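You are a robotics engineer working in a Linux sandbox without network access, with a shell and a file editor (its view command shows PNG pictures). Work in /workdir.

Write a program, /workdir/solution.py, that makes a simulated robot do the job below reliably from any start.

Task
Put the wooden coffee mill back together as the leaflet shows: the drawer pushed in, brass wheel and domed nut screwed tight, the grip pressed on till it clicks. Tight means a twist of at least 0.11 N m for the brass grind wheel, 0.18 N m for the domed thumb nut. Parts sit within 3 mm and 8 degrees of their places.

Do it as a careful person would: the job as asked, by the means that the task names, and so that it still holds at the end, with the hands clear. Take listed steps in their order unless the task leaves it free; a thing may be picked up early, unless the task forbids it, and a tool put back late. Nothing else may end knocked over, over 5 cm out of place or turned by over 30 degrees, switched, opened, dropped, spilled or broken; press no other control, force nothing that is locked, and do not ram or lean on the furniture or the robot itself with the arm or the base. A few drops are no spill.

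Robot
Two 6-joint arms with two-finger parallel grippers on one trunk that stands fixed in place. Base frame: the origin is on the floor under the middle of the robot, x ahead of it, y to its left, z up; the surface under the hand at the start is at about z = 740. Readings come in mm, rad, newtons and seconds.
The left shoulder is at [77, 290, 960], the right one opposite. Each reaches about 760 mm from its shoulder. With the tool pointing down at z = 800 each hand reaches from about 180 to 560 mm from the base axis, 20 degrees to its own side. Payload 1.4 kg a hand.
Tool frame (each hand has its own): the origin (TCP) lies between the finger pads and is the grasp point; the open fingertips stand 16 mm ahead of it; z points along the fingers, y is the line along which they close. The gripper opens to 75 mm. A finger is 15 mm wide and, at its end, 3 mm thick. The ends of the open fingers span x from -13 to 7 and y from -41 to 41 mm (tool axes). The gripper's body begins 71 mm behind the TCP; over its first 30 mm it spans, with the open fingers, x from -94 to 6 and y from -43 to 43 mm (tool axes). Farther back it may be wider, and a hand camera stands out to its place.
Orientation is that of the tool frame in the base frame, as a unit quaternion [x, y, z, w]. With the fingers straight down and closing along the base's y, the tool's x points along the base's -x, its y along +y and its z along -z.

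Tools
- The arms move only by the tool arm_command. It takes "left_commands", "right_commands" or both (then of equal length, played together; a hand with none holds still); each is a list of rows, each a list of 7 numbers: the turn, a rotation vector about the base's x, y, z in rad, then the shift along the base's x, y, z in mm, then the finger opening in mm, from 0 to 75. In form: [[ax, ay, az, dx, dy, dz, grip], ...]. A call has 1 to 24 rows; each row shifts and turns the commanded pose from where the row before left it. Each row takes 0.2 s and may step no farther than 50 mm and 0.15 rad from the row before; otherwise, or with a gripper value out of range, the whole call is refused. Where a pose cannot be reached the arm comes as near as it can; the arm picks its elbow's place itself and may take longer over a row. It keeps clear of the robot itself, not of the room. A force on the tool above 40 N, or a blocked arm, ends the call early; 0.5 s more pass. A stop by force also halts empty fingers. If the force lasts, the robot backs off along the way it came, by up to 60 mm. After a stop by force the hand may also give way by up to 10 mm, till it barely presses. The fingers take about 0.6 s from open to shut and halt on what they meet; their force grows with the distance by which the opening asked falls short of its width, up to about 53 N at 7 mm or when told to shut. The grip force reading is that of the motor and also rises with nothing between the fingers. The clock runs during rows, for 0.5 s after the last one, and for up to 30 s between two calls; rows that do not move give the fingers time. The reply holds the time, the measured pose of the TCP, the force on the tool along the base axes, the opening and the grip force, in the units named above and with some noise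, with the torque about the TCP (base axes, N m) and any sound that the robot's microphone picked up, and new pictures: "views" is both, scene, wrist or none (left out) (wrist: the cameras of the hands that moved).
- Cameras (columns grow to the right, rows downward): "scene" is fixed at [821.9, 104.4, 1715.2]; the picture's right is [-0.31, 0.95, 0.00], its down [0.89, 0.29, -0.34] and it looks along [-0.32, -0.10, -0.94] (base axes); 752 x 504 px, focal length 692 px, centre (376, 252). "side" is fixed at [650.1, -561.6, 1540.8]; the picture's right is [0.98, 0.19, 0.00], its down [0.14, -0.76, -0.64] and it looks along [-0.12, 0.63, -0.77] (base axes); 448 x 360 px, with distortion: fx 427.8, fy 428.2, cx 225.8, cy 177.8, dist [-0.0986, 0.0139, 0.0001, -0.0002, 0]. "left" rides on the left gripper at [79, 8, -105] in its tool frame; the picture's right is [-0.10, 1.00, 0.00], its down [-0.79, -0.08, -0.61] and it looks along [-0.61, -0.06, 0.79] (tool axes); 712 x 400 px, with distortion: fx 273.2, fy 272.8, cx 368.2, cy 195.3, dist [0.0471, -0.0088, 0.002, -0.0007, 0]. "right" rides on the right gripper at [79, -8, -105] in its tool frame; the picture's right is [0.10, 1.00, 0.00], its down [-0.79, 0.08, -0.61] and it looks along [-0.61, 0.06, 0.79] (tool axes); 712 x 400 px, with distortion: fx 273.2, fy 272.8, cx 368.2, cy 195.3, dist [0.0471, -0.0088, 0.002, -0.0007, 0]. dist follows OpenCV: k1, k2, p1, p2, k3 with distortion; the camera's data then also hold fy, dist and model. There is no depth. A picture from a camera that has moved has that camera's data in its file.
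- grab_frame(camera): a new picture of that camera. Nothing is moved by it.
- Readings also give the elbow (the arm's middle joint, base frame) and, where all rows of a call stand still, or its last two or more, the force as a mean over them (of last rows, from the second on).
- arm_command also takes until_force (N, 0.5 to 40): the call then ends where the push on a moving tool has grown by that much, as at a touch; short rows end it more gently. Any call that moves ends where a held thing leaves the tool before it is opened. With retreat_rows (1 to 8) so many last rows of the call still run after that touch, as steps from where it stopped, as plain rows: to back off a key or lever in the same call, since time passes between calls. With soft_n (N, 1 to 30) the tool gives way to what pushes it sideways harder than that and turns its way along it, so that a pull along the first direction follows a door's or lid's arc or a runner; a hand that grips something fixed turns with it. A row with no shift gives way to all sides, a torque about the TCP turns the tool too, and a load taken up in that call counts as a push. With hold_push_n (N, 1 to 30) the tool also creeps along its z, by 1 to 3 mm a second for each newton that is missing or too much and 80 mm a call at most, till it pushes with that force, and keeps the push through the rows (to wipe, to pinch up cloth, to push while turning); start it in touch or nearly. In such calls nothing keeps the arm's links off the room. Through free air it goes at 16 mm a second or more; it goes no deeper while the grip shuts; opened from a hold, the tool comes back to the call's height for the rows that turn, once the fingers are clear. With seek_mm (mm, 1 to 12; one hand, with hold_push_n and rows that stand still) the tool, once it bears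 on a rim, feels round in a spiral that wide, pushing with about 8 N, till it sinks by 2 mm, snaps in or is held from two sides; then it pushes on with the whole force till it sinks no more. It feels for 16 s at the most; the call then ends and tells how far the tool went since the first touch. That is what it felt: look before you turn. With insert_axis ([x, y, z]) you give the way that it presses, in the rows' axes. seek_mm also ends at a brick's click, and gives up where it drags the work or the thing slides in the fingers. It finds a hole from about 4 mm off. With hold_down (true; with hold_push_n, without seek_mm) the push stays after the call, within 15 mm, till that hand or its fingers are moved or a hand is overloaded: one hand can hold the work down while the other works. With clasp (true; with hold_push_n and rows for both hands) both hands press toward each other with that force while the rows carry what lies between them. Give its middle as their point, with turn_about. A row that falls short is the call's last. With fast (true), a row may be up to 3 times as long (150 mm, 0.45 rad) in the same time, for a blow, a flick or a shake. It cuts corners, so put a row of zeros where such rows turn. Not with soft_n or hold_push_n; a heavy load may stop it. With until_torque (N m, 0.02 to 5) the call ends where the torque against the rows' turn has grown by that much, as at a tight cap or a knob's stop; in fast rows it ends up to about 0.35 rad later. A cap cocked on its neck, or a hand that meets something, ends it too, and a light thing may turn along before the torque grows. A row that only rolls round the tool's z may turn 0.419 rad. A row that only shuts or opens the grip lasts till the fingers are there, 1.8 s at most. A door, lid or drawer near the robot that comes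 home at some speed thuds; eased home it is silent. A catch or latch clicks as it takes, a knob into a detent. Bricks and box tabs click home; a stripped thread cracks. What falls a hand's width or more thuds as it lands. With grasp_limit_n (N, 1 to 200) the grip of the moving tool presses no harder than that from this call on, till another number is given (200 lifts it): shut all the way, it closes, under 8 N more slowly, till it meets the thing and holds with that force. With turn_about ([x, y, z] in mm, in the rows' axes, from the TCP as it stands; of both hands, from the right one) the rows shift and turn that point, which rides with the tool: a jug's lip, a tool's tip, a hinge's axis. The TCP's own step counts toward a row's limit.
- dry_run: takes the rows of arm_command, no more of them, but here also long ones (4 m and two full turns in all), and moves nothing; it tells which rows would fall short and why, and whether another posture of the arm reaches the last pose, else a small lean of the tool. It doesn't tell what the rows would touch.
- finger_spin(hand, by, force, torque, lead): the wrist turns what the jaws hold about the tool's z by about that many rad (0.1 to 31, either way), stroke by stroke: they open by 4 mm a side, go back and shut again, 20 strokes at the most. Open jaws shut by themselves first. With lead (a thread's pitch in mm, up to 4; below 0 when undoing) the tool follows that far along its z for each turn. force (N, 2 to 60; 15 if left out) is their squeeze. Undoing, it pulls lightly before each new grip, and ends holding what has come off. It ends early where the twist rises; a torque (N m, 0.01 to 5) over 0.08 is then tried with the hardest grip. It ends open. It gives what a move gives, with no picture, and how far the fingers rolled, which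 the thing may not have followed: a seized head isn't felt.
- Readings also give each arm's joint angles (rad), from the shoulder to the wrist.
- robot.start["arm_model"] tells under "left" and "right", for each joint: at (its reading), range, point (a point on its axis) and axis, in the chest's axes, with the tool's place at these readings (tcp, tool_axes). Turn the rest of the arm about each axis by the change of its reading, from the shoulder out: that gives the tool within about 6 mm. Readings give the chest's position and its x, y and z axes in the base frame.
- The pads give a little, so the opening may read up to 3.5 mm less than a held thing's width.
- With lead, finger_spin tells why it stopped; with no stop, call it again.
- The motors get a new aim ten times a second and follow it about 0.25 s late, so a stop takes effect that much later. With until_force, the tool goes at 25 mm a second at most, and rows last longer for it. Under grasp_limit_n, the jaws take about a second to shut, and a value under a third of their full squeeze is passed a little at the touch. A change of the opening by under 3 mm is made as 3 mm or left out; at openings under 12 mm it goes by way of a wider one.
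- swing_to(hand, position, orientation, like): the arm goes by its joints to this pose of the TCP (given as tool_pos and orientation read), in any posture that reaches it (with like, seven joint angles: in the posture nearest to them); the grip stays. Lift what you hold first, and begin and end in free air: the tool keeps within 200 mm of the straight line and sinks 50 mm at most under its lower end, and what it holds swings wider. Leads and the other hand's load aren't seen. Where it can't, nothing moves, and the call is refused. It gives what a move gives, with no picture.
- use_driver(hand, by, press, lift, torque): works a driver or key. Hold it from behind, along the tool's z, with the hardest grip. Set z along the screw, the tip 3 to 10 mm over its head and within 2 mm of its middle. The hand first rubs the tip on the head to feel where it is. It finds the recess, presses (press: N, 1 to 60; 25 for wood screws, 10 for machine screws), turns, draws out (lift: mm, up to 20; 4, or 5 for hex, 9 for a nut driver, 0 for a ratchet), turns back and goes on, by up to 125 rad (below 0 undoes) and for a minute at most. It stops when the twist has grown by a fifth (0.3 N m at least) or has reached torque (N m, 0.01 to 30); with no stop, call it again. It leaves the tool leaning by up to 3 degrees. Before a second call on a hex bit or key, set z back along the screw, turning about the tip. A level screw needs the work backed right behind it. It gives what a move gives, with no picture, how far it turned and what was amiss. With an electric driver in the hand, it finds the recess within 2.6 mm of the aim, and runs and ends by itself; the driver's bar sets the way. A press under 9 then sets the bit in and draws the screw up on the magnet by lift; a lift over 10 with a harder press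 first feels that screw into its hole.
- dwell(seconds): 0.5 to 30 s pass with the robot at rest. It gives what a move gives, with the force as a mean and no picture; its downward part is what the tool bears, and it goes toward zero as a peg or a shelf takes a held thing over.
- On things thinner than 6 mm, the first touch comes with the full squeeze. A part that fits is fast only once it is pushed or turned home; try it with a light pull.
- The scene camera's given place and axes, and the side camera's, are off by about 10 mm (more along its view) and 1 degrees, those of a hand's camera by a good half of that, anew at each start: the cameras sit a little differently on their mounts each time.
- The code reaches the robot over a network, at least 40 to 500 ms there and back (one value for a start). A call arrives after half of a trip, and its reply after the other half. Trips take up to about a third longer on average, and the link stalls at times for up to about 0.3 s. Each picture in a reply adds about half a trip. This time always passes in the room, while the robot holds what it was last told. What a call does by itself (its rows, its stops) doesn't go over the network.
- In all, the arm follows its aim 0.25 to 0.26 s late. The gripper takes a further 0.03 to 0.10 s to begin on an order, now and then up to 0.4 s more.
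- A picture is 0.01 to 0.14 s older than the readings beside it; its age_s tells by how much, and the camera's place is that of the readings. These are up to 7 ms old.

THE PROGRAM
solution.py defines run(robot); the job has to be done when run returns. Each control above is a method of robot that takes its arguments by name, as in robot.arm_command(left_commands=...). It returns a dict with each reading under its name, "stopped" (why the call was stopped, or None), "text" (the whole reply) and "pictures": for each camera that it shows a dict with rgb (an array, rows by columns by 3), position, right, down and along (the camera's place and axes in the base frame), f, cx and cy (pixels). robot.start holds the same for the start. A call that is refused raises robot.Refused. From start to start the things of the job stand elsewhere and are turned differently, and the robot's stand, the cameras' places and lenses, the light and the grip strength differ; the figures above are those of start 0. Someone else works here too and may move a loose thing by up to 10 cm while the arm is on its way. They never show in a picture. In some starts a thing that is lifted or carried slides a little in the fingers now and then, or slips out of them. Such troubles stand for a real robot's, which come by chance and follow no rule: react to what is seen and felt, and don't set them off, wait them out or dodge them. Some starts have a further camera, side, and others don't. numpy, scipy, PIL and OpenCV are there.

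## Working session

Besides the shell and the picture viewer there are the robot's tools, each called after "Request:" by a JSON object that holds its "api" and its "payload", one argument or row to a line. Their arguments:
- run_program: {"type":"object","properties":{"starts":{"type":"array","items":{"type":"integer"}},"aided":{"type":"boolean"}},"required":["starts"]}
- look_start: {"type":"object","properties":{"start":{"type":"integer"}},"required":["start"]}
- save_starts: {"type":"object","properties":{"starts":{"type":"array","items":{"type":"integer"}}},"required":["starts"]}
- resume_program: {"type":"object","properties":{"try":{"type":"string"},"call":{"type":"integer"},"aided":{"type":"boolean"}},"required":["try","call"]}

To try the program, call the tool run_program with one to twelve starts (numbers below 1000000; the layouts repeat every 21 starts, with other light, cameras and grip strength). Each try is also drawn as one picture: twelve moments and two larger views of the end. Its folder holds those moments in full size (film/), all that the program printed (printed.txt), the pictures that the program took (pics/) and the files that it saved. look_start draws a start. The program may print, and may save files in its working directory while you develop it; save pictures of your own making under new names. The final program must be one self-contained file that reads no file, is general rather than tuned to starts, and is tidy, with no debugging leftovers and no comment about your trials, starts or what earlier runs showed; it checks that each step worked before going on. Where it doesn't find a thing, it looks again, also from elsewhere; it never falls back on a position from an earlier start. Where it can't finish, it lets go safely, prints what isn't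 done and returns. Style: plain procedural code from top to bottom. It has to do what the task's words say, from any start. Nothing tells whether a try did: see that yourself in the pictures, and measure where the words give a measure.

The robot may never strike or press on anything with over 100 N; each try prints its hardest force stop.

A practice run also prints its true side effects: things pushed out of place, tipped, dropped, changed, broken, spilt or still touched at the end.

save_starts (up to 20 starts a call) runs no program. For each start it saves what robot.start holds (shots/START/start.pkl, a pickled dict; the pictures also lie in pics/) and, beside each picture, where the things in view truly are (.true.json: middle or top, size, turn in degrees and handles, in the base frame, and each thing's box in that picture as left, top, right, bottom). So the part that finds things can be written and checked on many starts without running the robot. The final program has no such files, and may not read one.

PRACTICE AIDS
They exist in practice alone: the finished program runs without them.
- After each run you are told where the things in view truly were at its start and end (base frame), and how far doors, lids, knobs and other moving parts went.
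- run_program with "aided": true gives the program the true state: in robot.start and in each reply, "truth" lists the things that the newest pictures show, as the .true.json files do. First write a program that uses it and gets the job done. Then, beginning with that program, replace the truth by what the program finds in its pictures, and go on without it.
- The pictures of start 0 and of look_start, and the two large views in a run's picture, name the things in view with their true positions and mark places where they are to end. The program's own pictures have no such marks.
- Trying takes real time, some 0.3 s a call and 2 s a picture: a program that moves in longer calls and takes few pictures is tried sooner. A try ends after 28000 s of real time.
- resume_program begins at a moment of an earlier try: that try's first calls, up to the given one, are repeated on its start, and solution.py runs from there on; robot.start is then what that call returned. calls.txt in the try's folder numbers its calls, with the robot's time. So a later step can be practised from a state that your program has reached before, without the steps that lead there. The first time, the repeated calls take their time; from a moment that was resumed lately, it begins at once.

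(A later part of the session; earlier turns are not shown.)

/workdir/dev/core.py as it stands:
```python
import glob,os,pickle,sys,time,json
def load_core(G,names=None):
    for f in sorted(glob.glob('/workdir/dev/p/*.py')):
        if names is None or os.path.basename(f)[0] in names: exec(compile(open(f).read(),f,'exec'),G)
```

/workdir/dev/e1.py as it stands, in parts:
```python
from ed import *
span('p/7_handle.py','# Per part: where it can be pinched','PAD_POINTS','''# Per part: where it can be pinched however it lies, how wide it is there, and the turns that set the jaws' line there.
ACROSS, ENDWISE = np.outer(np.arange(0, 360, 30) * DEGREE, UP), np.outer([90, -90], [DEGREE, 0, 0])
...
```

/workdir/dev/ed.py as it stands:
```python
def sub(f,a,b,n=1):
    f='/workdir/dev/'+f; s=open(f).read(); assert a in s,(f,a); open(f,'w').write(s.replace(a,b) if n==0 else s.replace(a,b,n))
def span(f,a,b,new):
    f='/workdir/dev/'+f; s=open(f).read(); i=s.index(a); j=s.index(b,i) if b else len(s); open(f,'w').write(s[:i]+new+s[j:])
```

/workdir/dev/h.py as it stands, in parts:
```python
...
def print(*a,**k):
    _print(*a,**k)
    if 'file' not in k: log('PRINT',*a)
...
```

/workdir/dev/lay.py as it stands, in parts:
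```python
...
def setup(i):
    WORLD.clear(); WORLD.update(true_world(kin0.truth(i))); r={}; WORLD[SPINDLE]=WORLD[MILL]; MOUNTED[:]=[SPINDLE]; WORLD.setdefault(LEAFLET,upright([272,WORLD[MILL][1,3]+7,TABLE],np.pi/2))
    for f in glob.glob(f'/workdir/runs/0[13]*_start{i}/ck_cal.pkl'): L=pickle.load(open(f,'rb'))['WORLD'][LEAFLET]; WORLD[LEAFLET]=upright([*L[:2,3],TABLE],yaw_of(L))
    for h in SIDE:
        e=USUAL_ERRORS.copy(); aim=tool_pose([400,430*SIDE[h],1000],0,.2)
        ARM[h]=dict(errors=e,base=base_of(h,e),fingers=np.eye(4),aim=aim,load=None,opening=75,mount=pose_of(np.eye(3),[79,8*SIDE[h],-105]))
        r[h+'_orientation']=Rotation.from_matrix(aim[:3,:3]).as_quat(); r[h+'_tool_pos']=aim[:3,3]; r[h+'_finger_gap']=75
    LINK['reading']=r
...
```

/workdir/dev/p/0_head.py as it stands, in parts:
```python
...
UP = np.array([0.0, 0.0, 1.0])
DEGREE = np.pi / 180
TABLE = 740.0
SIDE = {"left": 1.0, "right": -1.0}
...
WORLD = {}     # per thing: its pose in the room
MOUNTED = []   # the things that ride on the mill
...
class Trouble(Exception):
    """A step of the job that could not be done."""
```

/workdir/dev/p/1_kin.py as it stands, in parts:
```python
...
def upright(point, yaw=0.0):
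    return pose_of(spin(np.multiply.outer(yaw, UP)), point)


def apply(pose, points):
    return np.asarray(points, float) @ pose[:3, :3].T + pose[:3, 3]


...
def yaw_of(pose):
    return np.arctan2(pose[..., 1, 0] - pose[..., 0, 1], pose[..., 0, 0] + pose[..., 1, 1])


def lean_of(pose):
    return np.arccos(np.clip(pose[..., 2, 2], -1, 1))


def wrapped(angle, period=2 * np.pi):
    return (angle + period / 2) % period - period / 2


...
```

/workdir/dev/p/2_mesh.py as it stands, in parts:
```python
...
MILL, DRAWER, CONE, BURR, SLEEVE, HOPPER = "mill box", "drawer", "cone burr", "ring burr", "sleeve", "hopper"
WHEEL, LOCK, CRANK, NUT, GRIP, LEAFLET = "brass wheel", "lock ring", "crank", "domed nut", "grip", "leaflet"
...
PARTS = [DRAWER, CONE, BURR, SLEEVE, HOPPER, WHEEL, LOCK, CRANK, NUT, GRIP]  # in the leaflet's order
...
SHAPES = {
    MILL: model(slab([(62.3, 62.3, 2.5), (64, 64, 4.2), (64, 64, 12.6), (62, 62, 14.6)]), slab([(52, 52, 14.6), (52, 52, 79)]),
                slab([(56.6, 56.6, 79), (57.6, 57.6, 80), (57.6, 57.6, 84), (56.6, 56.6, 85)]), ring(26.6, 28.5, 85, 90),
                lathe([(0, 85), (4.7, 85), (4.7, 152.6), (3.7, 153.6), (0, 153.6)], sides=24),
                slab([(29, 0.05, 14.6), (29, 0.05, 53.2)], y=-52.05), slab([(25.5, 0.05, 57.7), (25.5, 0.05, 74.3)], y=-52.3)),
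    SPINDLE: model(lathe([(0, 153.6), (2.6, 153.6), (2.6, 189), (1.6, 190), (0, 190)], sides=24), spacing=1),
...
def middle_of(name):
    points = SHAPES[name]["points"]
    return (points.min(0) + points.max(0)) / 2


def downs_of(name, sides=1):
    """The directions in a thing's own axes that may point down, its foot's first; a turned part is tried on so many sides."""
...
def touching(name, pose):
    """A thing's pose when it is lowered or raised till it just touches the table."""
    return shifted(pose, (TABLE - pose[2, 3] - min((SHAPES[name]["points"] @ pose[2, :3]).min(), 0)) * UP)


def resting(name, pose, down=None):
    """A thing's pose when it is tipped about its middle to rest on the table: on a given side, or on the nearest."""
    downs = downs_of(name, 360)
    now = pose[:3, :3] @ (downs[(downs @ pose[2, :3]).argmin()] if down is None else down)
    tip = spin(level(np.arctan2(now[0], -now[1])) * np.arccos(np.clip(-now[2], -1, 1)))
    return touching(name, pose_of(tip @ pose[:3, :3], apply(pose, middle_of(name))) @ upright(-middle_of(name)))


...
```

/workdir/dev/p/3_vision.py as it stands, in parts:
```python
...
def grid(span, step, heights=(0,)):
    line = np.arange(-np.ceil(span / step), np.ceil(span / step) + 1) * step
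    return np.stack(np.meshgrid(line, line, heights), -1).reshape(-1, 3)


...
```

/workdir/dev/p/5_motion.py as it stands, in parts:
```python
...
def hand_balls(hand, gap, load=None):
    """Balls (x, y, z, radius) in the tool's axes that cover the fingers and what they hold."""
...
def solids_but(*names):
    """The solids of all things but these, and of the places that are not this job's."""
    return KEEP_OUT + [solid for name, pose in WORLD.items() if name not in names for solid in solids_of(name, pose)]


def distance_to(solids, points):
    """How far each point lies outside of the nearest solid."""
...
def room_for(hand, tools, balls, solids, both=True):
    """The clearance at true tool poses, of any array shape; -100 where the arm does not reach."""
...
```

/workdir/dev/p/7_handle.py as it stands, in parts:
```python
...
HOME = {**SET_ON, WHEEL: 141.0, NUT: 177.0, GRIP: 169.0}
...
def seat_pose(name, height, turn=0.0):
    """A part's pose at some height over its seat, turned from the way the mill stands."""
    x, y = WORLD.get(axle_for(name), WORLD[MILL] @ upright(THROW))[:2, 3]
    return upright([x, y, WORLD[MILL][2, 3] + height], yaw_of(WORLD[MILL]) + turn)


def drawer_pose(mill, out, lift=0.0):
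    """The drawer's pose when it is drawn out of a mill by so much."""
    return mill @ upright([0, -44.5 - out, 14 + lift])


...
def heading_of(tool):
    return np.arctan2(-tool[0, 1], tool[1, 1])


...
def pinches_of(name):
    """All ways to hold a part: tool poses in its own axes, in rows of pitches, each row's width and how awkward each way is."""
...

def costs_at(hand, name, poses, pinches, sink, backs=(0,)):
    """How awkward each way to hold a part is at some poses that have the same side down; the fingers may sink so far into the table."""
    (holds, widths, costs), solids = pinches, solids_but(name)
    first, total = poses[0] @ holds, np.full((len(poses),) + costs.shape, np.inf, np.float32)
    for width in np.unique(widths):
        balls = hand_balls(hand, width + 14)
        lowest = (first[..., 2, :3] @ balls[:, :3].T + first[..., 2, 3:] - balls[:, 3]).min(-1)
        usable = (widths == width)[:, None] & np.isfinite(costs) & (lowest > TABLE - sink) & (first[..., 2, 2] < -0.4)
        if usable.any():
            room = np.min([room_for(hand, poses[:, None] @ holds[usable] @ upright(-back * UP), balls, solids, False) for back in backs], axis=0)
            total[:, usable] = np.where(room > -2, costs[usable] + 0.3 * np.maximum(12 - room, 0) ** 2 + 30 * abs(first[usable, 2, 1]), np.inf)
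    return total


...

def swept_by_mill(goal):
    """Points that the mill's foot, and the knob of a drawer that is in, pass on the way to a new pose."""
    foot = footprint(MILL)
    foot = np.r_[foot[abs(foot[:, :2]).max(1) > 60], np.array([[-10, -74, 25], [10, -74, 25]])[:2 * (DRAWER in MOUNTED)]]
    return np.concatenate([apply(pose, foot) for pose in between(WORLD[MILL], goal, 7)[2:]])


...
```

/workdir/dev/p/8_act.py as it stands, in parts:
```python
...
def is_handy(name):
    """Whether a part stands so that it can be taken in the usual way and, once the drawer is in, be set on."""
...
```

```bash
cd /workdir/dev; cat p/9_find.py p/A_job.py; cat h.py e22.py
```

```text
# ---------------------------------------------------------------- finding things

# Per thing, in logarithms of its colour over the table's: how bright it is, its red over green and its green over blue.
COLOUR = {MILL: (-1.12, 0.04, -0.03), DRAWER: (-0.58, 0.28, 0.35), CONE: (-0.44, 0, 0), BURR: (-1.33, 0, 0), SLEEVE: (0, 0, 0),
          HOPPER: (-1.4, -0.53, 0.07), WHEEL: (-0.5, 0.23, 0.95), LOCK: (-0.65, 0.9, 0.05), CRANK: (-1.22, 0.02, -0.05),
          NUT: (-0.34, 0, -0.03), GRIP: (-0.23, 0.2, 0.34)}
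LEAST_MERIT = 0.15
EASIEST_FIRST = [HOPPER, DRAWER, BURR, CRANK, WHEEL, LOCK, GRIP, CONE, NUT, SLEEVE]


def table_spots(step):
    spots = grid(420, step) + [580, 0, TABLE]
    return spots[abs(spots[:, 0] - 580) < 290]


def likeness_map(view, name, mask):
    """Per pixel, how well the picture has a thing's colour."""
    spots = grid(200, 10) + [600, 0, TABLE]
    colours, clear = (next(sampled(view, image, spots, np.zeros((1, 3))))[0] for image in (view["image"], mask))
    ratio = np.log((view["image"] + np.float32(6)) / (np.median(colours[clear > 0] if clear.any() else colours, axis=0) + 6))
    tint = ratio @ [[1 / 3, 1, 0], [1 / 3, -1, 1], [1 / 3, 0, -1]]
    spread = np.r_[0.45, 0.09 + 0.35 * np.abs(COLOUR[name][1:])]
    return (np.exp(-0.5 * (((tint - COLOUR[name]) / spread) ** 2).sum(2)) * mask).astype(np.float32)


def turns_of(name, pose):
    """The turns about the vertical in which to look for a thing. The mill faces away from the robot, as the leaflet does."""
    if name == MILL:
        return yaw_of(WORLD.get(MILL, upright(np.zeros(3), np.pi / 2))) + np.arange(-44, 46, 4) * DEGREE
    if spins_freely(name, pose):
        return np.zeros(1)
    return np.arange(0, 360, 6 if name in (DRAWER, CRANK) else 12) * DEGREE


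def sightings(view, name, down=-UP, count=4):
    """Poses on the table at which a picture shows something like a thing with some side down, and how well it does; the best first."""
    mask = view["free"].copy()
    for other, pose in WORLD.items():
        if other != name and (name != MILL or other not in MOUNTED):
            blot(mask, view, apply(pose, SHAPES[other]["points"][::3]), 1)
    likeness, surface = likeness_map(view, name, mask), surface_of(name)
    rest = shifted(resting(name, upright(-middle_of(name)), down), -TABLE * UP)
    spots = table_spots(4 if name == MILL else 2.5)
    near = cv2.GaussianBlur(likeness, (0, 0), 4)
    spots = spots[np.concatenate(list(sampled(view, near, apply(rest, middle_of(name))[None], spots)))[:, 0] > (0.3 if name == MILL else 0.12)]
    view = {**view, "slope": slope_map(view, mask), "free": np.ones_like(mask), "fingers": {}}
    tiles = np.rint(spots[:, :2] / 140) @ [1, 99]
    scores, yaws = np.zeros(len(spots)), np.zeros(len(spots))
    for tile in np.unique(tiles):
        inside = np.where(tiles == tile)[0]
        centre = spots[inside].mean(0)
        for yaw in turns_of(name, rest):
            pose, shifts = upright(centre, yaw) @ rest, spots[inside] - centre
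            edges, length = edge_score(view, name, pose, shifts, {})
            colour = np.concatenate([part.mean(1) for part in sampled(view, likeness, apply(pose, surface), shifts)])
            score = edges / (length + 5) * np.sqrt(colour)
            yaws[inside[score > scores[inside]]] = yaw
            scores[inside] = np.maximum(scores[inside], score)
    found = []
    while len(found) < count and scores.max(initial=0) > 0:
        best = scores.argmax()
        found.append((scores[best], upright(spots[best], yaws[best]) @ rest))
        scores[np.linalg.norm(spots - spots[best], axis=1) < 22] = 0
    return found


def find_leaflet(view):
    """The leaflet stands between the robot and the work, and faces the work."""
    shifts = grid(120, 4)
    return best_place([view], LEAFLET, upright([275, 0, TABLE], np.arange(66, 115, 2) * DEGREE), shifts[abs(shifts[:, 0]) < 55])[0]


def candidates(name, overviews, closeups, downs=(-UP,), span=4):
    """Where a thing may be: its sightings in some pictures, checked in further ones. Each has a merit, a share of edges and a pose."""
    found = []
    for score, pose, view in sorted(((*seen, view) for view in overviews for down in downs for seen in sightings(view, name, down)),
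                                    key=lambda seen: -seen[0])[:12]:
        if score > LEAST_MERIT:
            views = [view] + sorted((other for other in closeups if other is not view), key=lambda other: -len(seen_edges(other, name, pose, WORLD)))[:8]
            ways = [pose] if spins_freely(name, pose) or name == MILL else [pose, swung(pose, apply(pose, middle_of(name)), np.pi)]
            pose, _ = best_place(views, name, ways, grid(span, 1.5))
            poses, quality, _ = fit(views, {name: pose}, {name: STANDING}, (4, 3, 2, 1.5, 1.2, 1))
            share, length = quality[name]
            pose = best_turn(views[:3], SPOKES, poses[name], 90) if name == HOPPER else poses[name]
            found.append((score * share * length / (length + 40), share, pose))
    return sorted((choice for choice in found if choice[0] > LEAST_MERIT), key=lambda choice: -choice[0])


def examine(name, pose):
    """Looks closely, from two sides, whether a part lies about where it was sighted and on which side; returns whether it does."""
    middle, views = apply(pose, middle_of(name)), []
    hand, WORLD[name] = "left" if middle[1] > 0 else "right", pose
    for across in (45 * DEGREE, -45 * DEGREE):
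        watch(hand, middle, 0, across, 45 * DEGREE)
        views.append(look(hand))
    park(hand)
    del WORLD[name]
    for _, share, pose in candidates(name, views, views, downs_of(name))[:1]:
        if share > GOOD_SHARE:
            WORLD[name] = pose
    return name in WORLD


def overlook(hand):
    """Pictures of the table from above, from several places."""
    views = []
    for x, y, heading in ((470, 330, -40), (470, 260, 0), (400, 120, 0), (420, 170, -70)):
        tool = tool_pose([x, y * SIDE[hand], 1010], heading * SIDE[hand] * DEGREE, 24 * DEGREE)
        if room_for(hand, tool, hand_balls(hand, 75), solids_but()) > 20:
            travel(hand, tool, opening=75, rest=2)
            views.append(look(hand))
    park(hand)
    return views


def review():
    """With both arms parked, looks whether the things are still where they were, and finds those that are not."""
    scene = look("scene")
    WORLD[SPINDLE] = WORLD[MILL]
    lost = [name for name in EASIEST_FIRST if name not in WORLD]
    for name in [MILL] + loose_things():
        note_pose(name, resting(name, WORLD[name]))
        poses, quality, _ = fit([scene], {name: WORLD[name]}, {name: STANDING * [0.3, 0.3, 1, 1, 1, 0.3]}, (3, 2, 1.5, 1.2))
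        if quality[name][0] > GOOD_SHARE:
            note_pose(name, poses[name])
        elif quality[name][1] > 15:
            lost.append(name)
            if name != MILL:
                forget(name)
    closeups = [view for hand in SIDE for view in overlook(hand)] if lost else []
    if MILL in lost:
        for _, _, pose in candidates(MILL, [scene], closeups)[:1]:
            note_pose(MILL, pose)
    for name in (name for name in EASIEST_FIRST if name in lost):
        places = [pose for overviews in ([scene], closeups) for _, _, pose in candidates(name, overviews, closeups, downs_of(name))[:2]]
        if not any(examine(name, pose) for pose in places):
            print(f"The {name} is not seen on the table.")


# ---------------------------------------------------------------- the job

def bring_mill_to(goal):
    if not mill_is_at(goal):
        shift_mill(goal)


def fit_drawer(first):
    """Makes room before the slot, puts the drawer in, pushes it home and brings the mill back near its first pose."""
    if DRAWER not in WORLD:
        raise Trouble("the drawer is not found")
    if DRAWER not in MOUNTED:
        stand_up(DRAWER)
    for limit in (2.2, 3.0):
        if DRAWER not in MOUNTED or drawn_out() > FLUSH:
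            goal, needed, in_the_way = plan_drawer()
            for name in in_the_way:
                move_aside(name, needed)
            bring_mill_to(goal)
            if DRAWER not in MOUNTED:
                insert_drawer()
            push_drawer_home()
            park("right")
        bring_mill_to(plan_rest(first))
        measure_drawer(look("scene"), 5)
        if drawn_out() < limit:
            return
    raise Trouble("the drawer slides out again")


def fit_part(name):
    """Sets a part on the mill, and screws or presses it home if it is of that kind."""
    if name == GRIP and PIN not in MOUNTED:
        WORLD[PIN] = WORLD[CRANK] @ upright(THROW)
        MOUNTED.append(PIN)
    if name in MOUNTED or name not in WORLD:
        look_at_seat(name)
    else:
        stand_up(name)
        _, hand, tool, turn = grasp_for_seat(name)
        take(hand, name, tool, WIDTH[name])
        turn += CRANK_LEAD * (name == CRANK)
        set_on(hand, name, turn)
        if name in TWIST:
            start_thread(hand)
        leave_on(hand, name, turn)
    if name in TWIST:
        screw_down(name)
    if name == GRIP:
        press_grip()
    if height_of(name) > HOME[name] + CAUGHT:
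        raise Trouble(f"the {name} has not gone down to its place")


def withdraw():
    """Puts back or lets go of whatever is held, and parks both arms."""
    for hand in sorted(SIDE, key=lambda hand: bool(ARM[hand]["load"])):
        if ARM[hand]["load"] and ARM[hand]["load"][0] not in MOUNTED:
            name = ARM[hand]["load"][0]
            if name != DRAWER and np.linalg.norm(WORLD[name][:2, 3] - seat_pose(name, 0)[:2, 3]) < 20:
                glide(hand, shifted(tool_now(hand), max(tip_for(name) + 20 - height_of(name), 1) * UP), 6)
            put_down(hand, ARM[hand]["origin"])
        elif ARM[hand]["opening"] == 0 and gap_of(hand) > 3:
            let_go(hand, 35 * UP)
        park(hand)


def attempt(step, *args):
    """Does a step of the job, and tries it again from a fresh look if it goes wrong."""
    for left in range(5, -1, -1):
        try:
            withdraw()
            review()
            return step(*args)
        except Trouble as trouble:
            if not left:
                raise
            print(f"Trying again, as {trouble}.")


def run(robot):
    begin(robot)
    to_do = list(PARTS)
    try:
        survey()
        first = WORLD[MILL]
        for name in PARTS:
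            if name == DRAWER:
                attempt(fit_drawer, first)
            else:
                attempt(fit_part, name)
            to_do.remove(name)
    except (Trouble, robot.Refused) as trouble:
        print(f"Stopped, as {trouble}. Not done: {', '.join(to_do)}.")
    withdraw()
# ================= DEV HARNESS
import pickle,glob,os,time,sys,traceback
np.set_printoptions(precision=1,suppress=True,linewidth=190)
NAMES={'table mill box':MILL,'grounds tray':DRAWER,'cone burr':CONE,'ring burr':BURR,'white sleeve':SLEEVE,'green hopper':HOPPER,'brass grind wheel':WHEEL,'red lock ring':LOCK,'black crank':CRANK,'domed thumb nut':NUT,'wooden crank grip':GRIP,'leaflet':LEAFLET}
ORIGIN={CRANK:[-38,0,0],DRAWER:[0,-23.6,0]}
DEV={'truth':{},'calls':0,'verbose':False,'n':0}
def note_truth(r):
    t=r.get('truth')
    if t:
        for x in (t['things'] if isinstance(t,dict) else t):
            if x['name'] in NAMES and not (x['name']=='leaflet' and x['centre'][1]<-400): DEV['truth'][NAMES[x['name']]]=x
def true_world():
    return {n:upright([*t['centre'][:2],t['foot_top_z'][0]],np.radians(t['yaw']))@upright(ORIGIN.get(n,[0,0,0])) for n,t in DEV['truth'].items()}
class Proxy:
    def __init__(s,r): s.r=r; s.start=r.start; s.Refused=r.Refused; note_truth(r.start)
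    def __getattr__(s,k):
        def f(**kw):
            DEV['calls']+=1; r=getattr(s.r,k)(**kw); note_truth(r)
            if r.get('stopped') and 'torque grew' not in r['stopped']: print('   [%d] STOP'%DEV['calls'],str(r['stopped'])[:140]); log('STOP',r['stopped'])
            ex={k:v for k,v in r.items() if k not in('pictures','text','truth','stopped','time_s','taken','stops so far','chest position','chest axes') and not k.startswith(('left_','right_')) and 'joints allow' not in k and 'stopped in' not in k and 'hardest press' not in k}
            if k=='arm_command':
                h='left' if 'left_commands' in kw else 'right'; old=LINK['reading']; LINK['reading']=r; T=tool_now(h); d=step_between(ARM[h]['aim'],read_pose(h)); LINK['reading']=old
                print(DEV['calls'],sys._getframe(2).f_code.co_name,sys._getframe(3).f_code.co_name,h[0],len(kw[h+'_commands']),'t',r['time_s'],T[:3,3],tdesc(T),'lag',d[:3],'%.1f'%np.degrees(np.linalg.norm(d[3:])),'F',np.array(r[h+'_force']),'gap',r[h+'_finger_gap'],r[h+'_grasp_force'],file=TRACE)
            if ex: log('EXTRA',str(ex)[:400])
            return r
        return f
def slim(v): return {k:x for k,x in v.items() if k not in('image','slope')}
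def fat(v): v['image']=cv2.GaussianBlur(v['rgb'],(0,0),0.6); return v
def checkpoint(name,**more):
    LINK['reading']=r=LINK['robot'].dwell(seconds=0.5)
    pickle.dump(dict(ARM=ARM,WORLD=WORLD,MOUNTED=MOUNTED,LINK={k:v for k,v in LINK.items() if k not in('robot','reading')},reading={k:v for k,v in r.items() if k!='pictures'},DEV=DEV,name=name,more=more),open(f'ck_{name}.pkl','wb'))
    log('CK',name,'call',DEV['calls'],'t',r['time_s'],'cpu %.0f'%time.process_time())
def restore(robot):
    if robot.start['time_s']==0: return None
    best=None
    for f in glob.glob('/workdir/runs/*/ck_*.pkl'):
        c=pickle.load(open(f,'rb')); r=c['reading']
        d=abs(r['time_s']-robot.start['time_s'])+sum(abs(np.subtract(r[h+'_tool_pos'],robot.start[h+'_tool_pos'])).sum() for h in SIDE)
        if best is None or d<best[0]: best=d,c,f
    d,c,f=best; log('restored',f,'diff %.2f'%d); LINK['heard']=''; ARM.update(c['ARM']); WORLD.update(c['WORLD']); LINK.update(c['LINK']); DEV.update(c['DEV']); LINK.update(robot=robot,reading=robot.start); WORLD.setdefault(SPINDLE,WORLD[MILL]); MOUNTED[:]=c.get('MOUNTED',[SPINDLE]); [ARM[h].setdefault('held',0) for h in SIDE]; return c['name']
def overlay(v,poses=None,g=0.7):
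    poses=poses or WORLD; im=(255*(v['rgb'][...,::-1]/255.)**g).astype(np.uint8); im=cv2.resize(im,None,fx=2,fy=2,interpolation=cv2.INTER_CUBIC); inv=np.linalg.inv(v['pose'])
    for n,P in poses.items():
        i=seen_edges(v,n,P,{**WORLD,**poses})
        for p in to_pixels(v,apply(inv@P,SHAPES[n]['points'][i]))*2+.5: cv2.circle(im,(int(p[0]*8),int(p[1]*8)),7,(255,0,255),-1,cv2.LINE_AA,3)
    return im
def shot(tag,*views):
    for v in views: DEV['n']+=1; cv2.imwrite(f"ov_{DEV['n']:03d}_{tag}_{v['camera']}.jpg",overlay(v))
def rep(hand,tag=''):
    T=tool_now(hand); r=LINK['reading']; d=step_between(ARM[hand]['aim'],read_pose(hand))
    print(' ',tag,hand[0],'p',T[:3,3],'lag',d[:3],np.degrees(d[3:]),'F',force_on(hand),'T',np.round(np.array(r[hand+'_torque'])*100),'gap',r[hand+'_finger_gap'],r[hand+'_grasp_force'])
def compare(names=None):
    T=true_world(); G=WORLD[MILL]@np.linalg.inv(T[MILL])
    for n in names or WORLD:
        if n in T and n in WORLD: print('   %-12s'%n,WORLD[n][:3,3],'err',WORLD[n][:3,3]-T[n][:3,3],'yaw %.1f/%.0f'%(np.degrees(yaw_of(WORLD[n])),DEV['truth'][n]['yaw']),'lean %.1f/%s'%(np.degrees(lean_of(WORLD[n])),DEV['truth'][n]['tilt']))
def jrep(h,tag=''):
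    j,l=posture(h); r=LINK['reading']
    print(tag,'p',tool_now(h)[:3,3],'jlag',np.degrees(l),'F',force_on(h),'T',np.round(np.array(r[h+'_torque'])*100),'gap',r[h+'_finger_gap'],r[h+'_grasp_force'])
def tr(name,tag=''):
    r=LINK['robot'].grab_frame(camera='scene'); T=true_world(); t=DEV['truth'][name]
    print('   TRUE',tag,name.split()[-1],apply(np.linalg.inv(T[MILL]),T[name][:3,3]),t['yaw'],t['tilt'],'| mill',T[MILL][:2,3],DEV['truth'][MILL]['yaw'],DEV['truth'][MILL]['tilt'],'| est',apply(np.linalg.inv(WORLD[MILL]),WORLD[name][:3,3]))
def wrench(hand):
    j,l=posture(hand); J=jacobian(hand,j); w=np.linalg.solve(J,l*STIFFNESS)
    return 'lag %s T %s F %s'%(np.round(np.degrees(l)*10),np.round(np.array(LINK['reading'][hand+'_torque'])*100),force_on(hand))
LOG=open('log.txt','a',buffering=1); TRACE=open('trace.txt','a',buffering=1)
_print=print
def log(*a): _print('[%d]'%DEV['calls'],*a,file=LOG)
def print(*a,**k):
    _print(*a,**k)
    if 'file' not in k: log('PRINT',*a)
def wrap(fname,after=None,before=None):
    f=globals()[fname]
    def g(*a,**k):
        if before: before(*a,**k)
        r=f(*a,**k)
        if after: after(r,*a,**k)
        return r
    globals()[fname]=g
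def tstr(name):
    if not DEV.get('aided'): return ''
    LINK['robot'].grab_frame(camera='scene'); T=true_world()
    if name not in T: return ''
    t=DEV['truth'][name]; m=DEV['truth'][MILL]
    return 'TRUE %s %s yaw %s tilt %s | mill %s %s %s'%(name,apply(np.linalg.inv(T[MILL]),T[name][:3,3]),t['yaw']-m['yaw'],t['tilt'],T[MILL][:2,3],m['yaw'],m['tilt'])
def tabs(name):
    if not DEV.get('aided'): return ''
    LINK['robot'].grab_frame(camera='scene'); t=DEV['truth'][name]; return 'TRUE %s tilt %s yaw %s'%(t['centre'],t['tilt'],t['yaw'])
def rel(name): return '%s yaw %.1f lean %.1f'%(apply(np.linalg.inv(WORLD[MILL]),WORLD[name][:3,3]),np.degrees(wrapped(yaw_of(WORLD[name])-yaw_of(WORLD[MILL]))),np.degrees(lean_of(WORLD[name])))
def tdesc(tool): return 'hd %.0f p %.0f'%(np.degrees(heading_of(tool)),np.degrees(np.arctan2(-tool[2,0],-tool[2,2])))+(' jaw %.0f'%np.degrees(np.arcsin(tool[2,1])) if abs(tool[2,1])>.1 else '')
def _fit(r,views,poses,*a,**k):
    out=''
    for n in poses:
        d=step_between(poses[n],r[0][n]); out+=' %s %.2f/%d d%s %.1f'%(n,*r[1][n],d[:3],np.degrees(np.linalg.norm(d[3:])))
    log('   fit',len(views),out)
    if len(views)<4 and sys._getframe(2).f_code.co_name!='review':
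        pickle.dump(dict(views=[slim(v) for v in views],WORLD=WORLD,poses=poses,result=r,by=sys._getframe(3).f_code.co_name,ARM=ARM,MOUNTED=MOUNTED),open('fit_%03d_%s.pkl'%(DEV['calls'],list(poses)[0].split()[-1]),'wb'))
        for v,c in zip(views,r[2]):
            DEV['n']+=1; cv2.imwrite('ov_%03d_c%d_%s_%s.jpg'%(DEV['n'],DEV['calls'],list(poses)[0].split()[-1],v['camera']),overlay({**v,'pose':c},r[0]),[1,70])
def instrument():
    wrap('fit',_fit)
    wrap('take',lambda r,h,n,t,*a:log('took',n,'gap',gap_of(h)),lambda h,n,t,*a:log('take',n,h,tdesc(t),WORLD[n][:3,3],'lean %.0f'%np.degrees(lean_of(WORLD[n])),'cpu %.0f'%time.process_time()))
    wrap('shut_on',None,lambda h,n,w:log('  shut at',(np.linalg.inv(tool_now(h))@WORLD[n])[:3,3]) if n not in TWIST or height_of(n)<50 else 0)
    wrap('settle',lambda r,h,t,*a:r or log('  unsettled',step_between(t,tool_now(h))[:3]))
    wrap('shift_mill',lambda r,g:log('shifted',step_between(g,WORLD[MILL])[:2],'%.1f'%np.degrees(step_between(g,WORLD[MILL])[5]),tstr(MILL)),lambda g:log('shift',step_between(WORLD[MILL],g)[:2],'%.0f'%np.degrees(step_between(WORLD[MILL],g)[5])))
    wrap('put_down',lambda r,h,p:log('put down',p[:3,3]))
    wrap('inspect_drawer',lambda r:log('  drawer',rel(DRAWER),tstr(DRAWER)))
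    wrap('push_drawer_home',lambda r:log('home',rel(DRAWER),tstr(DRAWER)))
    wrap('inspect_hold',lambda r,h:log('  hold',rel(ARM[h]['load'][0]),'tip',(WORLD[SPINDLE]-WORLD[MILL])[:2,3]))
    wrap('lower',lambda r,h,n,t:log('  lower',r,rel(n),tstr(n)))
    wrap('measure_drawer',lambda r,v,f:log('drawer out %.1f'%drawn_out(),v['camera'],tstr(DRAWER)))
    wrap('find_seated',lambda r,v,n,*a:log('seated',n,'%.1f'%(height_of(n)-HOME[n]),rel(n),tstr(n)))
    wrap('feel_in',lambda r,h,n,t,rad:log('  feel',rad,rel(n)))
    wrap('widest_stroke',lambda r,n:log('  strokes',r[0],np.degrees(r[1:])))
    wrap('twist',lambda r,h,n:log('  twist',r,tstr(n) if r else '',tstr(CRANK) if r and n==NUT else ''))
    wrap('press_grip',lambda r:log('pressed',tstr(GRIP),tstr(CRANK)))
    wrap('grasp_for_seat',lambda r,n:DEV.__setitem__('ease',r[0]))
    wrap('withdraw',None,lambda:log('withdraw',repr(sys.exc_info()[1])))
    wrap('overlook',None,lambda h:log('overlook'))
    wrap('candidates',lambda r,n,o,*a,**k:log('cands',n,len(o),*['| %.2f %.2f %s %.0f'%(m,s,apply(P,middle_of(n))[:2].round(),np.degrees(lean_of(P))) for m,s,P in r[:4]]))
    wrap('examine',lambda r,n,P:log('examined',n,r,'%s %.0f'%(apply(WORLD[n],middle_of(n)),np.degrees(lean_of(WORLD[n]))) if r else '',tabs(n)))
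    wrap('plan_regrasp',lambda r,n:log('regrasp',n,r[0],tdesc(r[1]),'w',r[2],'to',apply(r[3],middle_of(n)),'lean %.0f'%np.degrees(lean_of(r[3])),tdesc(r[3]@np.linalg.inv(WORLD[n])@r[1]),'cpu %.0f'%time.process_time()))
    wrap('set_on',None,lambda h,n,t:log('  ease %.0f'%DEV['ease']))
real_run=run
def run(robot):
    robot=Proxy(robot); done=restore(robot); DEV['aided']=bool(DEV['truth']); instrument()
    if done is None: begin(robot)
    def cal():
        survey(); LINK['first']=WORLD[MILL]
        if DEV['aided']:
            LINK['robot'].grab_frame(camera='scene'); T=true_world(); G=WORLD[MILL]@np.linalg.inv(T[MILL])
            log('survey errors',np.array([np.linalg.norm((WORLD[n]-G@T[n])[:2,3]) if n in WORLD and n in T else -1 for n in PARTS]))
    steps=[('drawer',lambda:fit_drawer(LINK['first']),())]+[(n.replace(' ','_'),fit_part,(n,)) for n in PARTS[1:]]
    names=[s[0] for s in steps]; name='cal'
    try:
        if done is None: cal(); checkpoint('cal')
        for name,f,a in steps[names.index(done)+1 if done in names else 0:]:
            attempt(f,*a); checkpoint(name)
        withdraw(); print('DONE',DEV['calls'])
    except Exception: print('FAILED in',name,DEV['calls'],traceback.format_exc()[-300:])
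    import resource; log('rss',resource.getrusage(0).ru_maxrss//1000,'cpu',time.process_time())
```

```bash
cd /workdir/dev; cat t53.py; cat lay.py; cat t54.py; cat lg.py; for s in 2 7 4; do grep -n "PRINT\|slipped" ../runs/047_start$s/log.txt | cut -c1-220; done
```

```text
from lay import *
import time
def tdesc(tool): return 'hd %.0f p %.0f'%(np.degrees(heading_of(tool)),np.degrees(np.arctan2(-tool[2,0],-tool[2,2])))+(' jaw %.0f'%np.degrees(np.arcsin(tool[2,1])) if abs(tool[2,1])>.1 else '')
rng=np.random.default_rng(int(sys.argv[1]))
for name in PARTS:
  for di,down in enumerate(downs_of(name)):
    if di==0 and name not in (CRANK,DRAWER): continue
    setup(int(rng.integers(20)))
    for e in PARTS[:PARTS.index(name)]: WORLD[e]=drawer_pose(WORLD[MILL],0) if e==DRAWER else seat_pose(e,HOME[e]); MOUNTED.append(e)
    p0=WORLD[name][:3,3]
    while True:
        P=upright(p0+[*rng.normal(0,60,2),0],rng.uniform(0,7))@resting(name,upright(-middle_of(name)),down); P=resting(name,P@upright(np.zeros(3),rng.uniform(0,7)*(name==HOPPER)))
        if distance_to(solids_but(name),apply(P,SHAPES[name]['points'][::20])).min()>3 and P[0,3]<700: break
    WORLD[name]=P; t=time.time(); s='%s %.0f at %s:'%(name,np.degrees(lean_of(P)),P[:2,3].round())
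    try:
        for k in range(4):
            if is_handy(name): s+=' OK'; break
            h,tool,w,pose=plan_regrasp(name); s+=' [%s w%d %s > %s lean %.0f]'%(h[0],w,tdesc(tool),tdesc(pose@np.linalg.inv(WORLD[name])@tool),np.degrees(lean_of(pose))); WORLD[name]=resting(name,pose)
    except Trouble as e: s+=' FAIL '+str(e)
    print(s,'%.0fs'%(time.time()-t),flush=True)
from core import *; load_core(globals())
import kin0
np.set_printoptions(precision=1,suppress=True,linewidth=170)
NAMES={'table mill box':MILL,'grounds tray':DRAWER,'cone burr':CONE,'ring burr':BURR,'white sleeve':SLEEVE,'green hopper':HOPPER,'brass grind wheel':WHEEL,'red lock ring':LOCK,'black crank':CRANK,'domed thumb nut':NUT,'wooden crank grip':GRIP,'leaflet':LEAFLET}
ORIGIN={CRANK:[-38,0,0],DRAWER:[0,-23.6,0]}
def true_world(T):
    return {NAMES[n]:upright([*t['centre'][:2],TABLE],np.radians(t['yaw']))@upright(ORIGIN.get(NAMES[n],[0,0,0])) for n,t in T.items() if n in NAMES}
def setup(i):
    WORLD.clear(); WORLD.update(true_world(kin0.truth(i))); r={}; WORLD[SPINDLE]=WORLD[MILL]; MOUNTED[:]=[SPINDLE]; WORLD.setdefault(LEAFLET,upright([272,WORLD[MILL][1,3]+7,TABLE],np.pi/2))
    for f in glob.glob(f'/workdir/runs/0[13]*_start{i}/ck_cal.pkl'): L=pickle.load(open(f,'rb'))['WORLD'][LEAFLET]; WORLD[LEAFLET]=upright([*L[:2,3],TABLE],yaw_of(L))
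    for h in SIDE:
        e=USUAL_ERRORS.copy(); aim=tool_pose([400,430*SIDE[h],1000],0,.2)
        ARM[h]=dict(errors=e,base=base_of(h,e),fingers=np.eye(4),aim=aim,load=None,opening=75,mount=pose_of(np.eye(3),[79,8*SIDE[h],-105]))
        r[h+'_orientation']=Rotation.from_matrix(aim[:3,:3]).as_quat(); r[h+'_tool_pos']=aim[:3,3]; r[h+'_finger_gap']=75
    LINK['reading']=r
def fat(v): v['image']=cv2.GaussianBlur(v['rgb'],(0,0),0.6); return v
def load_run(i,pat='036'):
    D=pickle.load(open(glob.glob(f'/workdir/runs/{pat}_start{i}/views.pkl')[-1],'rb')); ARM.update(D['ARM'])
    for v in D['views']+[D['scene'],D['late']]+D['extra']+D['early']: fat(v)
    return D
from lay import *
import time
def tdesc(tool): return 'hd %.0f p %.0f'%(np.degrees(heading_of(tool)),np.degrees(np.arctan2(-tool[2,0],-tool[2,2])))+(' jaw %.0f'%np.degrees(np.arcsin(tool[2,1])) if abs(tool[2,1])>.1 else '')
setup(5)
for n in PARTS: del WORLD[n]
for name in PARTS:
  pin=pinches_of(name)
  for di,down in enumerate(downs_of(name)):
    if di==0 and name not in (CRANK,DRAWER): continue
    s='%-11s %3.0f valid %4d '%(name,np.degrees(np.arccos(-down[2])),np.isfinite(pin[2]).sum())
    for spot in ([450,180],[540,-160],[560,260],[620,0],[620,-150],[690,-100]):
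        P=upright([*spot,0],np.arange(0,360,20)*DEGREE)@resting(name,upright(-middle_of(name)),down)
        ok=np.any([np.isfinite(costs_at(h,name,P,pin,-1,(0,40))).any((1,2)) for h in SIDE],0)
        s+=' '+''.join('#' if o else '.' for o in ok)
    print(s,flush=True)
import sys,re,glob
# lg.py run start from to [f]  (f: with fit lines)
d=glob.glob('/workdir/runs/%03d_start%s'%(int(sys.argv[1]),sys.argv[2]))[0]; a,b=int(sys.argv[3]),int(sys.argv[4]); mode=sys.argv[5] if len(sys.argv)>5 else ''
if 't' in mode:
    for l in open(d+'/trace.txt'):
        if a<=int(l.split()[0])<=b: print(re.sub(r' +',' ',l.rstrip())[:190])
else:
  for l in open(d+'/log.txt'):
    m=re.match(r'\[(\d+)\]',l)
    if m and a<=int(m[1])<=b and ('f' in mode or ' fit ' not in l) and 'withdraw None' not in l and not ('twist False' in l): print(re.sub(r' +',' ',l.rstrip()).replace('mill box','mill')[:210])
168:[255] PRINT    [255] STOP stopped in row 9 (right hand): the held thing left the tool; the commanded pose is now the measured one
171:[255] PRINT Trying again, as the hopper slipped out of the fingers.
210:[275] PRINT The hopper is not seen on the table.
213:[279] PRINT Trying again, as the hopper is not seen on the mill.
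250:[300] PRINT The hopper is not seen on the table.
253:[304] PRINT Trying again, as the hopper is not seen on the mill.
290:[325] PRINT The hopper is not seen on the table.
293:[329] PRINT FAILED in hopper 329 eated(both_views("right"), name, 0.5)
146:[230] PRINT    [230] STOP stopped in row 7 (right hand): the held thing left the tool; the commanded pose is now the measured one
148:[230] PRINT Trying again, as the sleeve slipped out of the fingers.
209:[329] PRINT Trying again, as the sleeve does not go on.
263:[408] PRINT Trying again, as the sleeve does not go on.
317:[491] PRINT FAILED in sleeve 491 args)
139:[220] PRINT Trying again, as the cone burr does not go on.
141:[225] PRINT    [225] STOP stopped in row 19 (left hand): the arm was blocked; the commanded pose is now the measured one
143:[225] PRINT Trying again, as the left arm was stopped on its way.
145:[226] PRINT    [226] STOP stopped in row 15 (left hand): the arm was blocked; the commanded pose is now the measured one
147:[226] PRINT Trying again, as the left arm was stopped on its way.
149:[227] PRINT    [227] STOP stopped in row 16 (left hand): the arm was blocked; the commanded pose is now the measured one
151:[227] PRINT FAILED in cone_burr 227 e 1368, in put_down
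```

```bash
cd /workdir/runs; grep -l "left the tool" */log.txt */printed.txt 2>/dev/null | cut -d/ -f1 | sort -u | while read d; do echo "$d: $(grep -h "left the tool" $d/printed.txt | head -2 | cut -c1-60 | tr '\n' ' ') $(grep -h "slipped" $d/printed.txt | head -2| tr '\n' ' ')"; n=$(grep -h "left the tool" $d/printed.txt | head -1 | sed 's/.*\[\([0-9]*\)\].*/\1/'); [ -f $d/trace.txt ] && grep "^$((n-1)) \|^$n " $d/trace.txt | cut -c1-120; done; ls -d 04*
```

```text
024_start1:    [343] STOP stopped in row 9 (left hand): the held thing l  
041_start15:    [525] STOP stopped in row 18 (left hand): the held thing   
524 follow screw_down l 21 t 1116.0 [460.3  -0.9 901.5] hd 15 p 25 lag [ 0.6 -0.   1.2] 0.3 F [-1.1  0.3  0.5] gap 43.2 
525 follow screw_down l 18 t 1121.8 [463.7 -16.8 909.2] hd -70 p 29 lag [  3.3 -16.9   9.5] 3.8 F [ 0.7 -0.9 -0.9] gap 2
041_start4:    [403] STOP stopped in row 2 (left hand): the held thing l    [404] STOP stopped in row 6 (left hand): the held thing l  
402 follow screw_down l 18 t 1069.4 [480.2  -0.4 904.4] hd -64 p 30 lag [ 3.7 -7.7  2.1] 2.0 F [ 0.5 -0.5  0.4] gap 28.8
403 shut_on g l 3 t 1070.9 [482.9  -7.6 911. ] hd -65 p 32 lag [  6.9 -14.6   8.1] 4.0 F [ 0.5 -0.5 -1.2] gap 2.9 55.3
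041_start5:    [364] STOP stopped in row 18 (left hand): the held thing   
363 follow screw_down l 21 t 901.8 [451.1   6.1 902.2] hd 14 p 25 lag [0.2 0.3 1.2] 0.3 F [ 0.4 -0.9  0.5] gap 43.0 0.0
364 follow screw_down l 18 t 908.2 [456.2  -8.3 908.9] hd -71 p 28 lag [  4.4 -15.2   8.6] 3.5 F [-0.2  0.  -0.7] gap 3.
041_start9:    [400] STOP stopped in row 2 (left hand): the held thing l  
399 follow screw_down l 8 t 889.0 [471.6 -23.2 903.5] hd -7 p 33 lag [ 6.2 -1.3  0.5] 1.8 F [ 0.6 -0.1 -0.1] gap 30.2 6.
400 shut_on g l 3 t 889.7 [479.  -25.2 910.2] hd -7 p 34 lag [13.3 -3.8  6.8] 3.5 F [ 1.1  1.2 -1.4] gap 3.5 55.0
042_start10:    [596] STOP stopped in row 17 (left hand): the held thing   Trying again, as the grip slipped out of the fingers. 
595 follow glide l 8 t 1529.3 [495.1 279.3 811.5] hd -5 p 40 lag [-2.7 -0.1 -5.7] 0.8 F [0.  0.5 0.6] gap 27.0 56.7
596 follow travel l 20 t 1533.3 [ 566.4  101.7 1002.6] hd -25 p 53 lag [  3.   19.5 -30.5] 2.8 F [-1.7  0.  -1.6] gap 0.
047_start2:    [255] STOP stopped in row 9 (right hand): the held thing   Trying again, as the hopper slipped out of the fingers. 
254 follow glide r 8 t 586.8 [ 426.  -224.9  835.8] hd -72 p 31 lag [-2.3 -0.3 -5.8] 1.3 F [-0.5  0.  -0.9] gap 21.0 59.
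255 follow travel r 13 t 589.4 [ 486.7 -212.8  954.4] hd -75 p 38 lag [-12.8   1.4 -43.4] 7.6 F [ 1.   0.6 -0.8] gap 0.0
047_start7:    [230] STOP stopped in row 7 (right hand): the held thing   Trying again, as the sleeve slipped out of the fingers. 
229 follow glide r 8 t 466.3 [ 577.7 -196.4  799.1] hd -10 p 40 lag [-2.  -0.7 -5.8] 0.6 F [-0.5 -0.1 -0.3] gap 14.0 53.
230 follow travel r 18 t 468.1 [ 555.2 -118.7  867.2] hd 7 p 39 lag [  88.2 -108.2 -115.3] 29.5 F [-2.2  0.  -0.8] gap 0
040_start0
041_start1
041_start15
041_start2
041_start4
041_start5
041_start9
042_start0
042_start10
042_start12
042_start13
042_start3
042_start6
042_start7
042_start8
043_start3
044_start3
045_start8
046_start8
047_start1
047_start11
047_start12
047_start15
047_start2
047_start3
047_start4
047_start5
047_start7
047_start9
```

```bash
cd /workdir/dev; PYTHONPATH=. python3 - <<'E'
from ed import *
span('p/7_handle.py','def costs_at(','def swept_by_mill(','''def costs_at(hand, name, poses, pinches):
    """How awkward each way to hold a part is at some poses that have the same side down: for taking it, and for putting it there."""
    (holds, widths, costs), solids = pinches, solids_but(name)
    first, putting = poses[0] @ holds, np.full((len(poses),) + costs.shape, np.inf, np.float32)
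    lowest = np.zeros(costs.shape)
    for width in np.unique(widths):
        balls, rows = hand_balls(hand, width + 14), widths == width
        lowest[rows] = (first[rows][..., 2, :3] @ balls[:, :3].T + first[rows][..., 2, 3:] - balls[:, 3]).min(-1) - TABLE
        usable = rows[:, None] & np.isfinite(costs) & (lowest > -3) & (first[..., 2, 2] < -0.4)
        tools = poses[:, None] @ holds[usable]
        room = room_for(hand, tools @ upright(-40 * UP), balls, solids, False)
        room[room > -2] = np.minimum(room[room > -2], room_for(hand, tools[room > -2], balls, solids, False))
        putting[:, usable] = np.where(room > -2, costs[usable] + 0.3 * np.maximum(12 - room, 0) ** 2 + 30 * abs(first[usable, 2, 1]), np.inf)
    return np.where(lowest > 1, putting, np.inf), putting


def resting_places(name):
    """For each side of a part but its top: poses with that side down at the freest places of the table."""
    spots = np.r_[grid(320, 40) + [520, 0, TABLE], [apply(WORLD[name], middle_of(name))]] * [1, 1, 0]
    spots = spots[abs(spots[:, 0] - 540) < 110]
    room = distance_to(solids_but(name), spots + (TABLE + 6) * UP) - np.linalg.norm(SHAPES[name]["points"] - middle_of(name), axis=1).max()
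    merit, chosen = np.minimum(room, 60) - 0.05 * np.linalg.norm(spots - WORLD[name][:3, 3], axis=1), []
    for _ in range(10):
        chosen.append(spots[merit.argmax()])
        merit -= 0.5 * np.maximum(90 - np.linalg.norm(spots - chosen[-1], axis=1), 0)
    turned = upright(np.array(chosen)[:, None], np.arange(0, 360, 20) * DEGREE).reshape(-1, 4, 4)
    places = [turned @ resting(name, upright(-middle_of(name)), down) for down in downs_of(name, 4) if down[2] < 0.9]
    points = SHAPES[name]["points"][::7]
    return [poses[[distance_to(solids_but(name), apply(pose, points)).min() > 12 for pose in poses]] for poses in places]


def plan_regrasp(name):
    """The first of one or two moves that stand a part up at a handy place: the hand, its pose, the width and where the part goes.

    The hand turns the part by changing its pitch, and may let it go a little askew, to tip the rest of the way by itself.
    """
    pinches, places, askew = pinches_of(name), resting_places(name), range(-2, 3)
    if not all(len(poses) for poses in places):
        raise Trouble(f"there is no free place for the {name}")
    costs = {hand: [costs_at(hand, name, poses, pinches) for poses in places] for hand in SIDE}
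    wanted = {DRAWER: 20 * DEGREE, CRANK: yaw_of(WORLD[MILL])}.get(name, yaw_of(places[0]))
    standing = 60 * np.maximum(abs(wrapped(yaw_of(places[0]) - wanted)) - 0.4, 0)
    finishing = {hand: (costs[hand][0][1] + standing[:, None, None]).min(0) for hand in SIDE}
    finishing = {hand: np.min([np.roll(cost, step, 1) + 4 * step ** 2 for step in askew], axis=0) for hand, cost in finishing.items()}
    best = (np.inf,)
    for hand in SIDE:
        taking = costs_at(hand, name, WORLD[name][None], pinches)[0][0]
        for side, poses in enumerate(places):
            onward = 25 + np.min([(costs[other][side][0] + finishing[other]).min((1, 2)) for other in SIDE], axis=0)
            for step in askew:
                total = np.roll(taking, step, 1) + costs[hand][side][1] + (onward if side else np.minimum(onward, standing))[:, None, None]
                place, row, pitch = np.unravel_index(total.argmin(), total.shape)
                if total.min() + 4 * step ** 2 < best[0]:
                    taken = pinches[0][row, (pitch - step) % 36]
                    pose = touching(name, poses[place] @ pinches[0][row, pitch] @ np.linalg.inv(taken))
                    best = (total.min() + 4 * step ** 2, hand, WORLD[name] @ taken, pinches[1][row], pose)
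    if len(best) == 1:
        raise Trouble(f"no hand can take the {name} as it lies")
    return best[1:]


''')
E
cat core.py; cat > t53.py <<'E'
from lay import *
import time
def tdesc(tool): return 'hd %.0f p %.0f'%(np.degrees(heading_of(tool)),np.degrees(np.arctan2(-tool[2,0],-tool[2,2])))+(' jaw %.0f'%np.degrees(np.arcsin(tool[2,1])) if abs(tool[2,1])>.1 else '')
rng=np.random.default_rng(int(sys.argv[1]))
for name in [PARTS[int(k)] for k in sys.argv[2]]:
  for di,down in enumerate(downs_of(name)):
    if di==0 and name not in (CRANK,DRAWER): continue
    setup(int(rng.integers(20)))
    for e in PARTS[:PARTS.index(name)]: WORLD[e]=drawer_pose(WORLD[MILL],0) if e==DRAWER else seat_pose(e,HOME[e]); MOUNTED.append(e)
    p0=WORLD[name][:3,3]
    while True:
        P=upright(p0+[*rng.normal(0,60,2),0],rng.uniform(0,7))@resting(name,upright(-middle_of(name)),down); P=resting(name,P@upright(np.zeros(3),rng.uniform(0,7)*(name==HOPPER)))
        if distance_to(solids_but(name),apply(P,SHAPES[name]['points'][::20])).min()>3 and P[0,3]<700: break
    WORLD[name]=P; t=time.time(); s='%s %.0f at %s:'%(name,np.degrees(lean_of(P)),P[:2,3].round())
    try:
        for k in range(4):
            if is_handy(name): s+=' OK'; break
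            h,tool,w,pose=plan_regrasp(name); s+=' [%s w%d %s > %s lean %.0f]'%(h[0],w,tdesc(tool),tdesc(pose@np.linalg.inv(WORLD[name])@tool),np.degrees(lean_of(pose))); WORLD[name]=resting(name,pose)
    except Trouble as e:
        s+=' FAIL '+str(e)[:12]+' takes %s places %s'%([np.isfinite(costs_at(h,name,WORLD[name][None],pinches_of(name))[0]).sum() for h in SIDE],[len(p) for p in resting_places(name)])
    print(s,'%.0fs'%(time.time()-t),flush=True)
E
(OMP_NUM_THREADS=1 python3 t53.py 1 0123 > /tmp/a1.txt 2>&1 & OMP_NUM_THREADS=1 python3 t53.py 1 456789 > /tmp/a2.txt 2>&1; wait); cat /tmp/a1.txt /tmp/a2.txt
```

```text
import glob,os,pickle,sys,time,json
def load_core(G,names=None):
    for f in sorted(glob.glob('/workdir/dev/p/*.py')):
        if names is None or os.path.basename(f)[0] in names: exec(compile(open(f).read(),f,'exec'),G)
drawer 0 at [ 659. -218.]: [r w29 hd 36 p 45 > hd 80 p 45 lean 0] [r w52 hd -10 p 25 > hd 30 p 25 lean 0] OK 11s
drawer 90 at [ 688. -136.]: FAIL no hand can  takes [np.int64(0), np.int64(0)] places [148, 157, 157, 180] 5s
drawer 90 at [ 682. -199.]: FAIL no hand can  takes [np.int64(0), np.int64(12)] places [180, 180, 180, 180] 7s
drawer 90 at [586. -71.]: FAIL no hand can  takes [np.int64(0), np.int64(0)] places [180, 180, 180, 180] 9s
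drawer 176 at [ 697. -162.]: FAIL no hand can  takes [np.int64(0), np.int64(0)] places [158, 162, 160, 180] 6s
cone burr 106 at [ 558. -122.]: [r w26 hd 59 p 35 jaw 16 > hd -80 p -35 jaw 16 lean 106] [r w30 hd 4 p 32 jaw -19 > hd 10 p 31 lean 106] [r w30 hd 10 p 51 > hd -90 p -45 lean 10] OK 84s
cone burr 180 at [ 493. -121.]: [l w30 hd -13 p 35 > hd 70 p -29 lean 116] [l w30 hd 70 p 51 > hd 90 p -45 lean 10] OK 45s
ring burr 90 at [ 406. -112.]: [r w44 hd 79 p 45 > hd -100 p -35 lean 10] OK 35s
sleeve 90 at [ 574. -262.]: [r w16 hd 76 p 45 > hd -100 p -25 lean 20] OK 20s
hopper 64 at [ 500. -216.]: [r w52 hd 23 p 41 > hd 96 p 44 jaw -27 lean 64] [r w20 hd 73 p 9 jaw -51 > hd 30 p 55 lean 0] OK 22s
hopper 180 at [ 471. -270.]: [r w52 hd 124 p -45 > hd 20 p 51 lean 84] [r w20 hd 20 p 1 > hd 20 p 65 lean 0] OK 22s
brass wheel 90 at [464. 121.]: [l w31 hd -48 p 45 > hd -120 p -35 lean 10] OK 41s
lock ring 90 at [364. 317.]: [l w24 hd 54 p -35 > hd -0 p 45 lean 10] OK 30s
crank 0 at [498. 117.]: OK 1s
crank 90 at [576.   6.]: [l w16 hd -71 p 44 > hd 19 p 44 lean 90] [l w22 hd 109 p -35 > hd -10 p 45 lean 10] OK 21s
crank 90 at [479. 144.]: [l w16 hd 48 p 4 > hd 21 p 4 lean 90] [l w22 hd -69 p -35 > hd -10 p 45 lean 10] OK 22s
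crank 176 at [505. 251.]: FAIL no hand can  takes [np.int64(16), np.int64(0)] places [180, 180, 180] 10s
domed nut 90 at [562.  -6.]: FAIL no hand can  takes [np.int64(0), np.int64(0)] places [180, 180, 180, 180, 180] 35s
domed nut 180 at [695. 116.]: [l w26 hd -13 p 45 > hd 90 p -45 lean 90] [l w26 hd -90 p -35 > hd -90 p 45 lean 10] OK 70s
grip 81 at [552.  62.]: [l w37 hd 75 p -25 jaw -9 > hd -110 p -25 jaw -9 lean 81] [l w29 hd -20 p 36 > hd -120 p -45 lean 0] OK 72s
grip 180 at [427.  86.]: [l w29 hd -87 p 45 > hd 110 p -44 lean 91] [l w29 hd -70 p -26 > hd -70 p 55 lean 0] OK 70s
```

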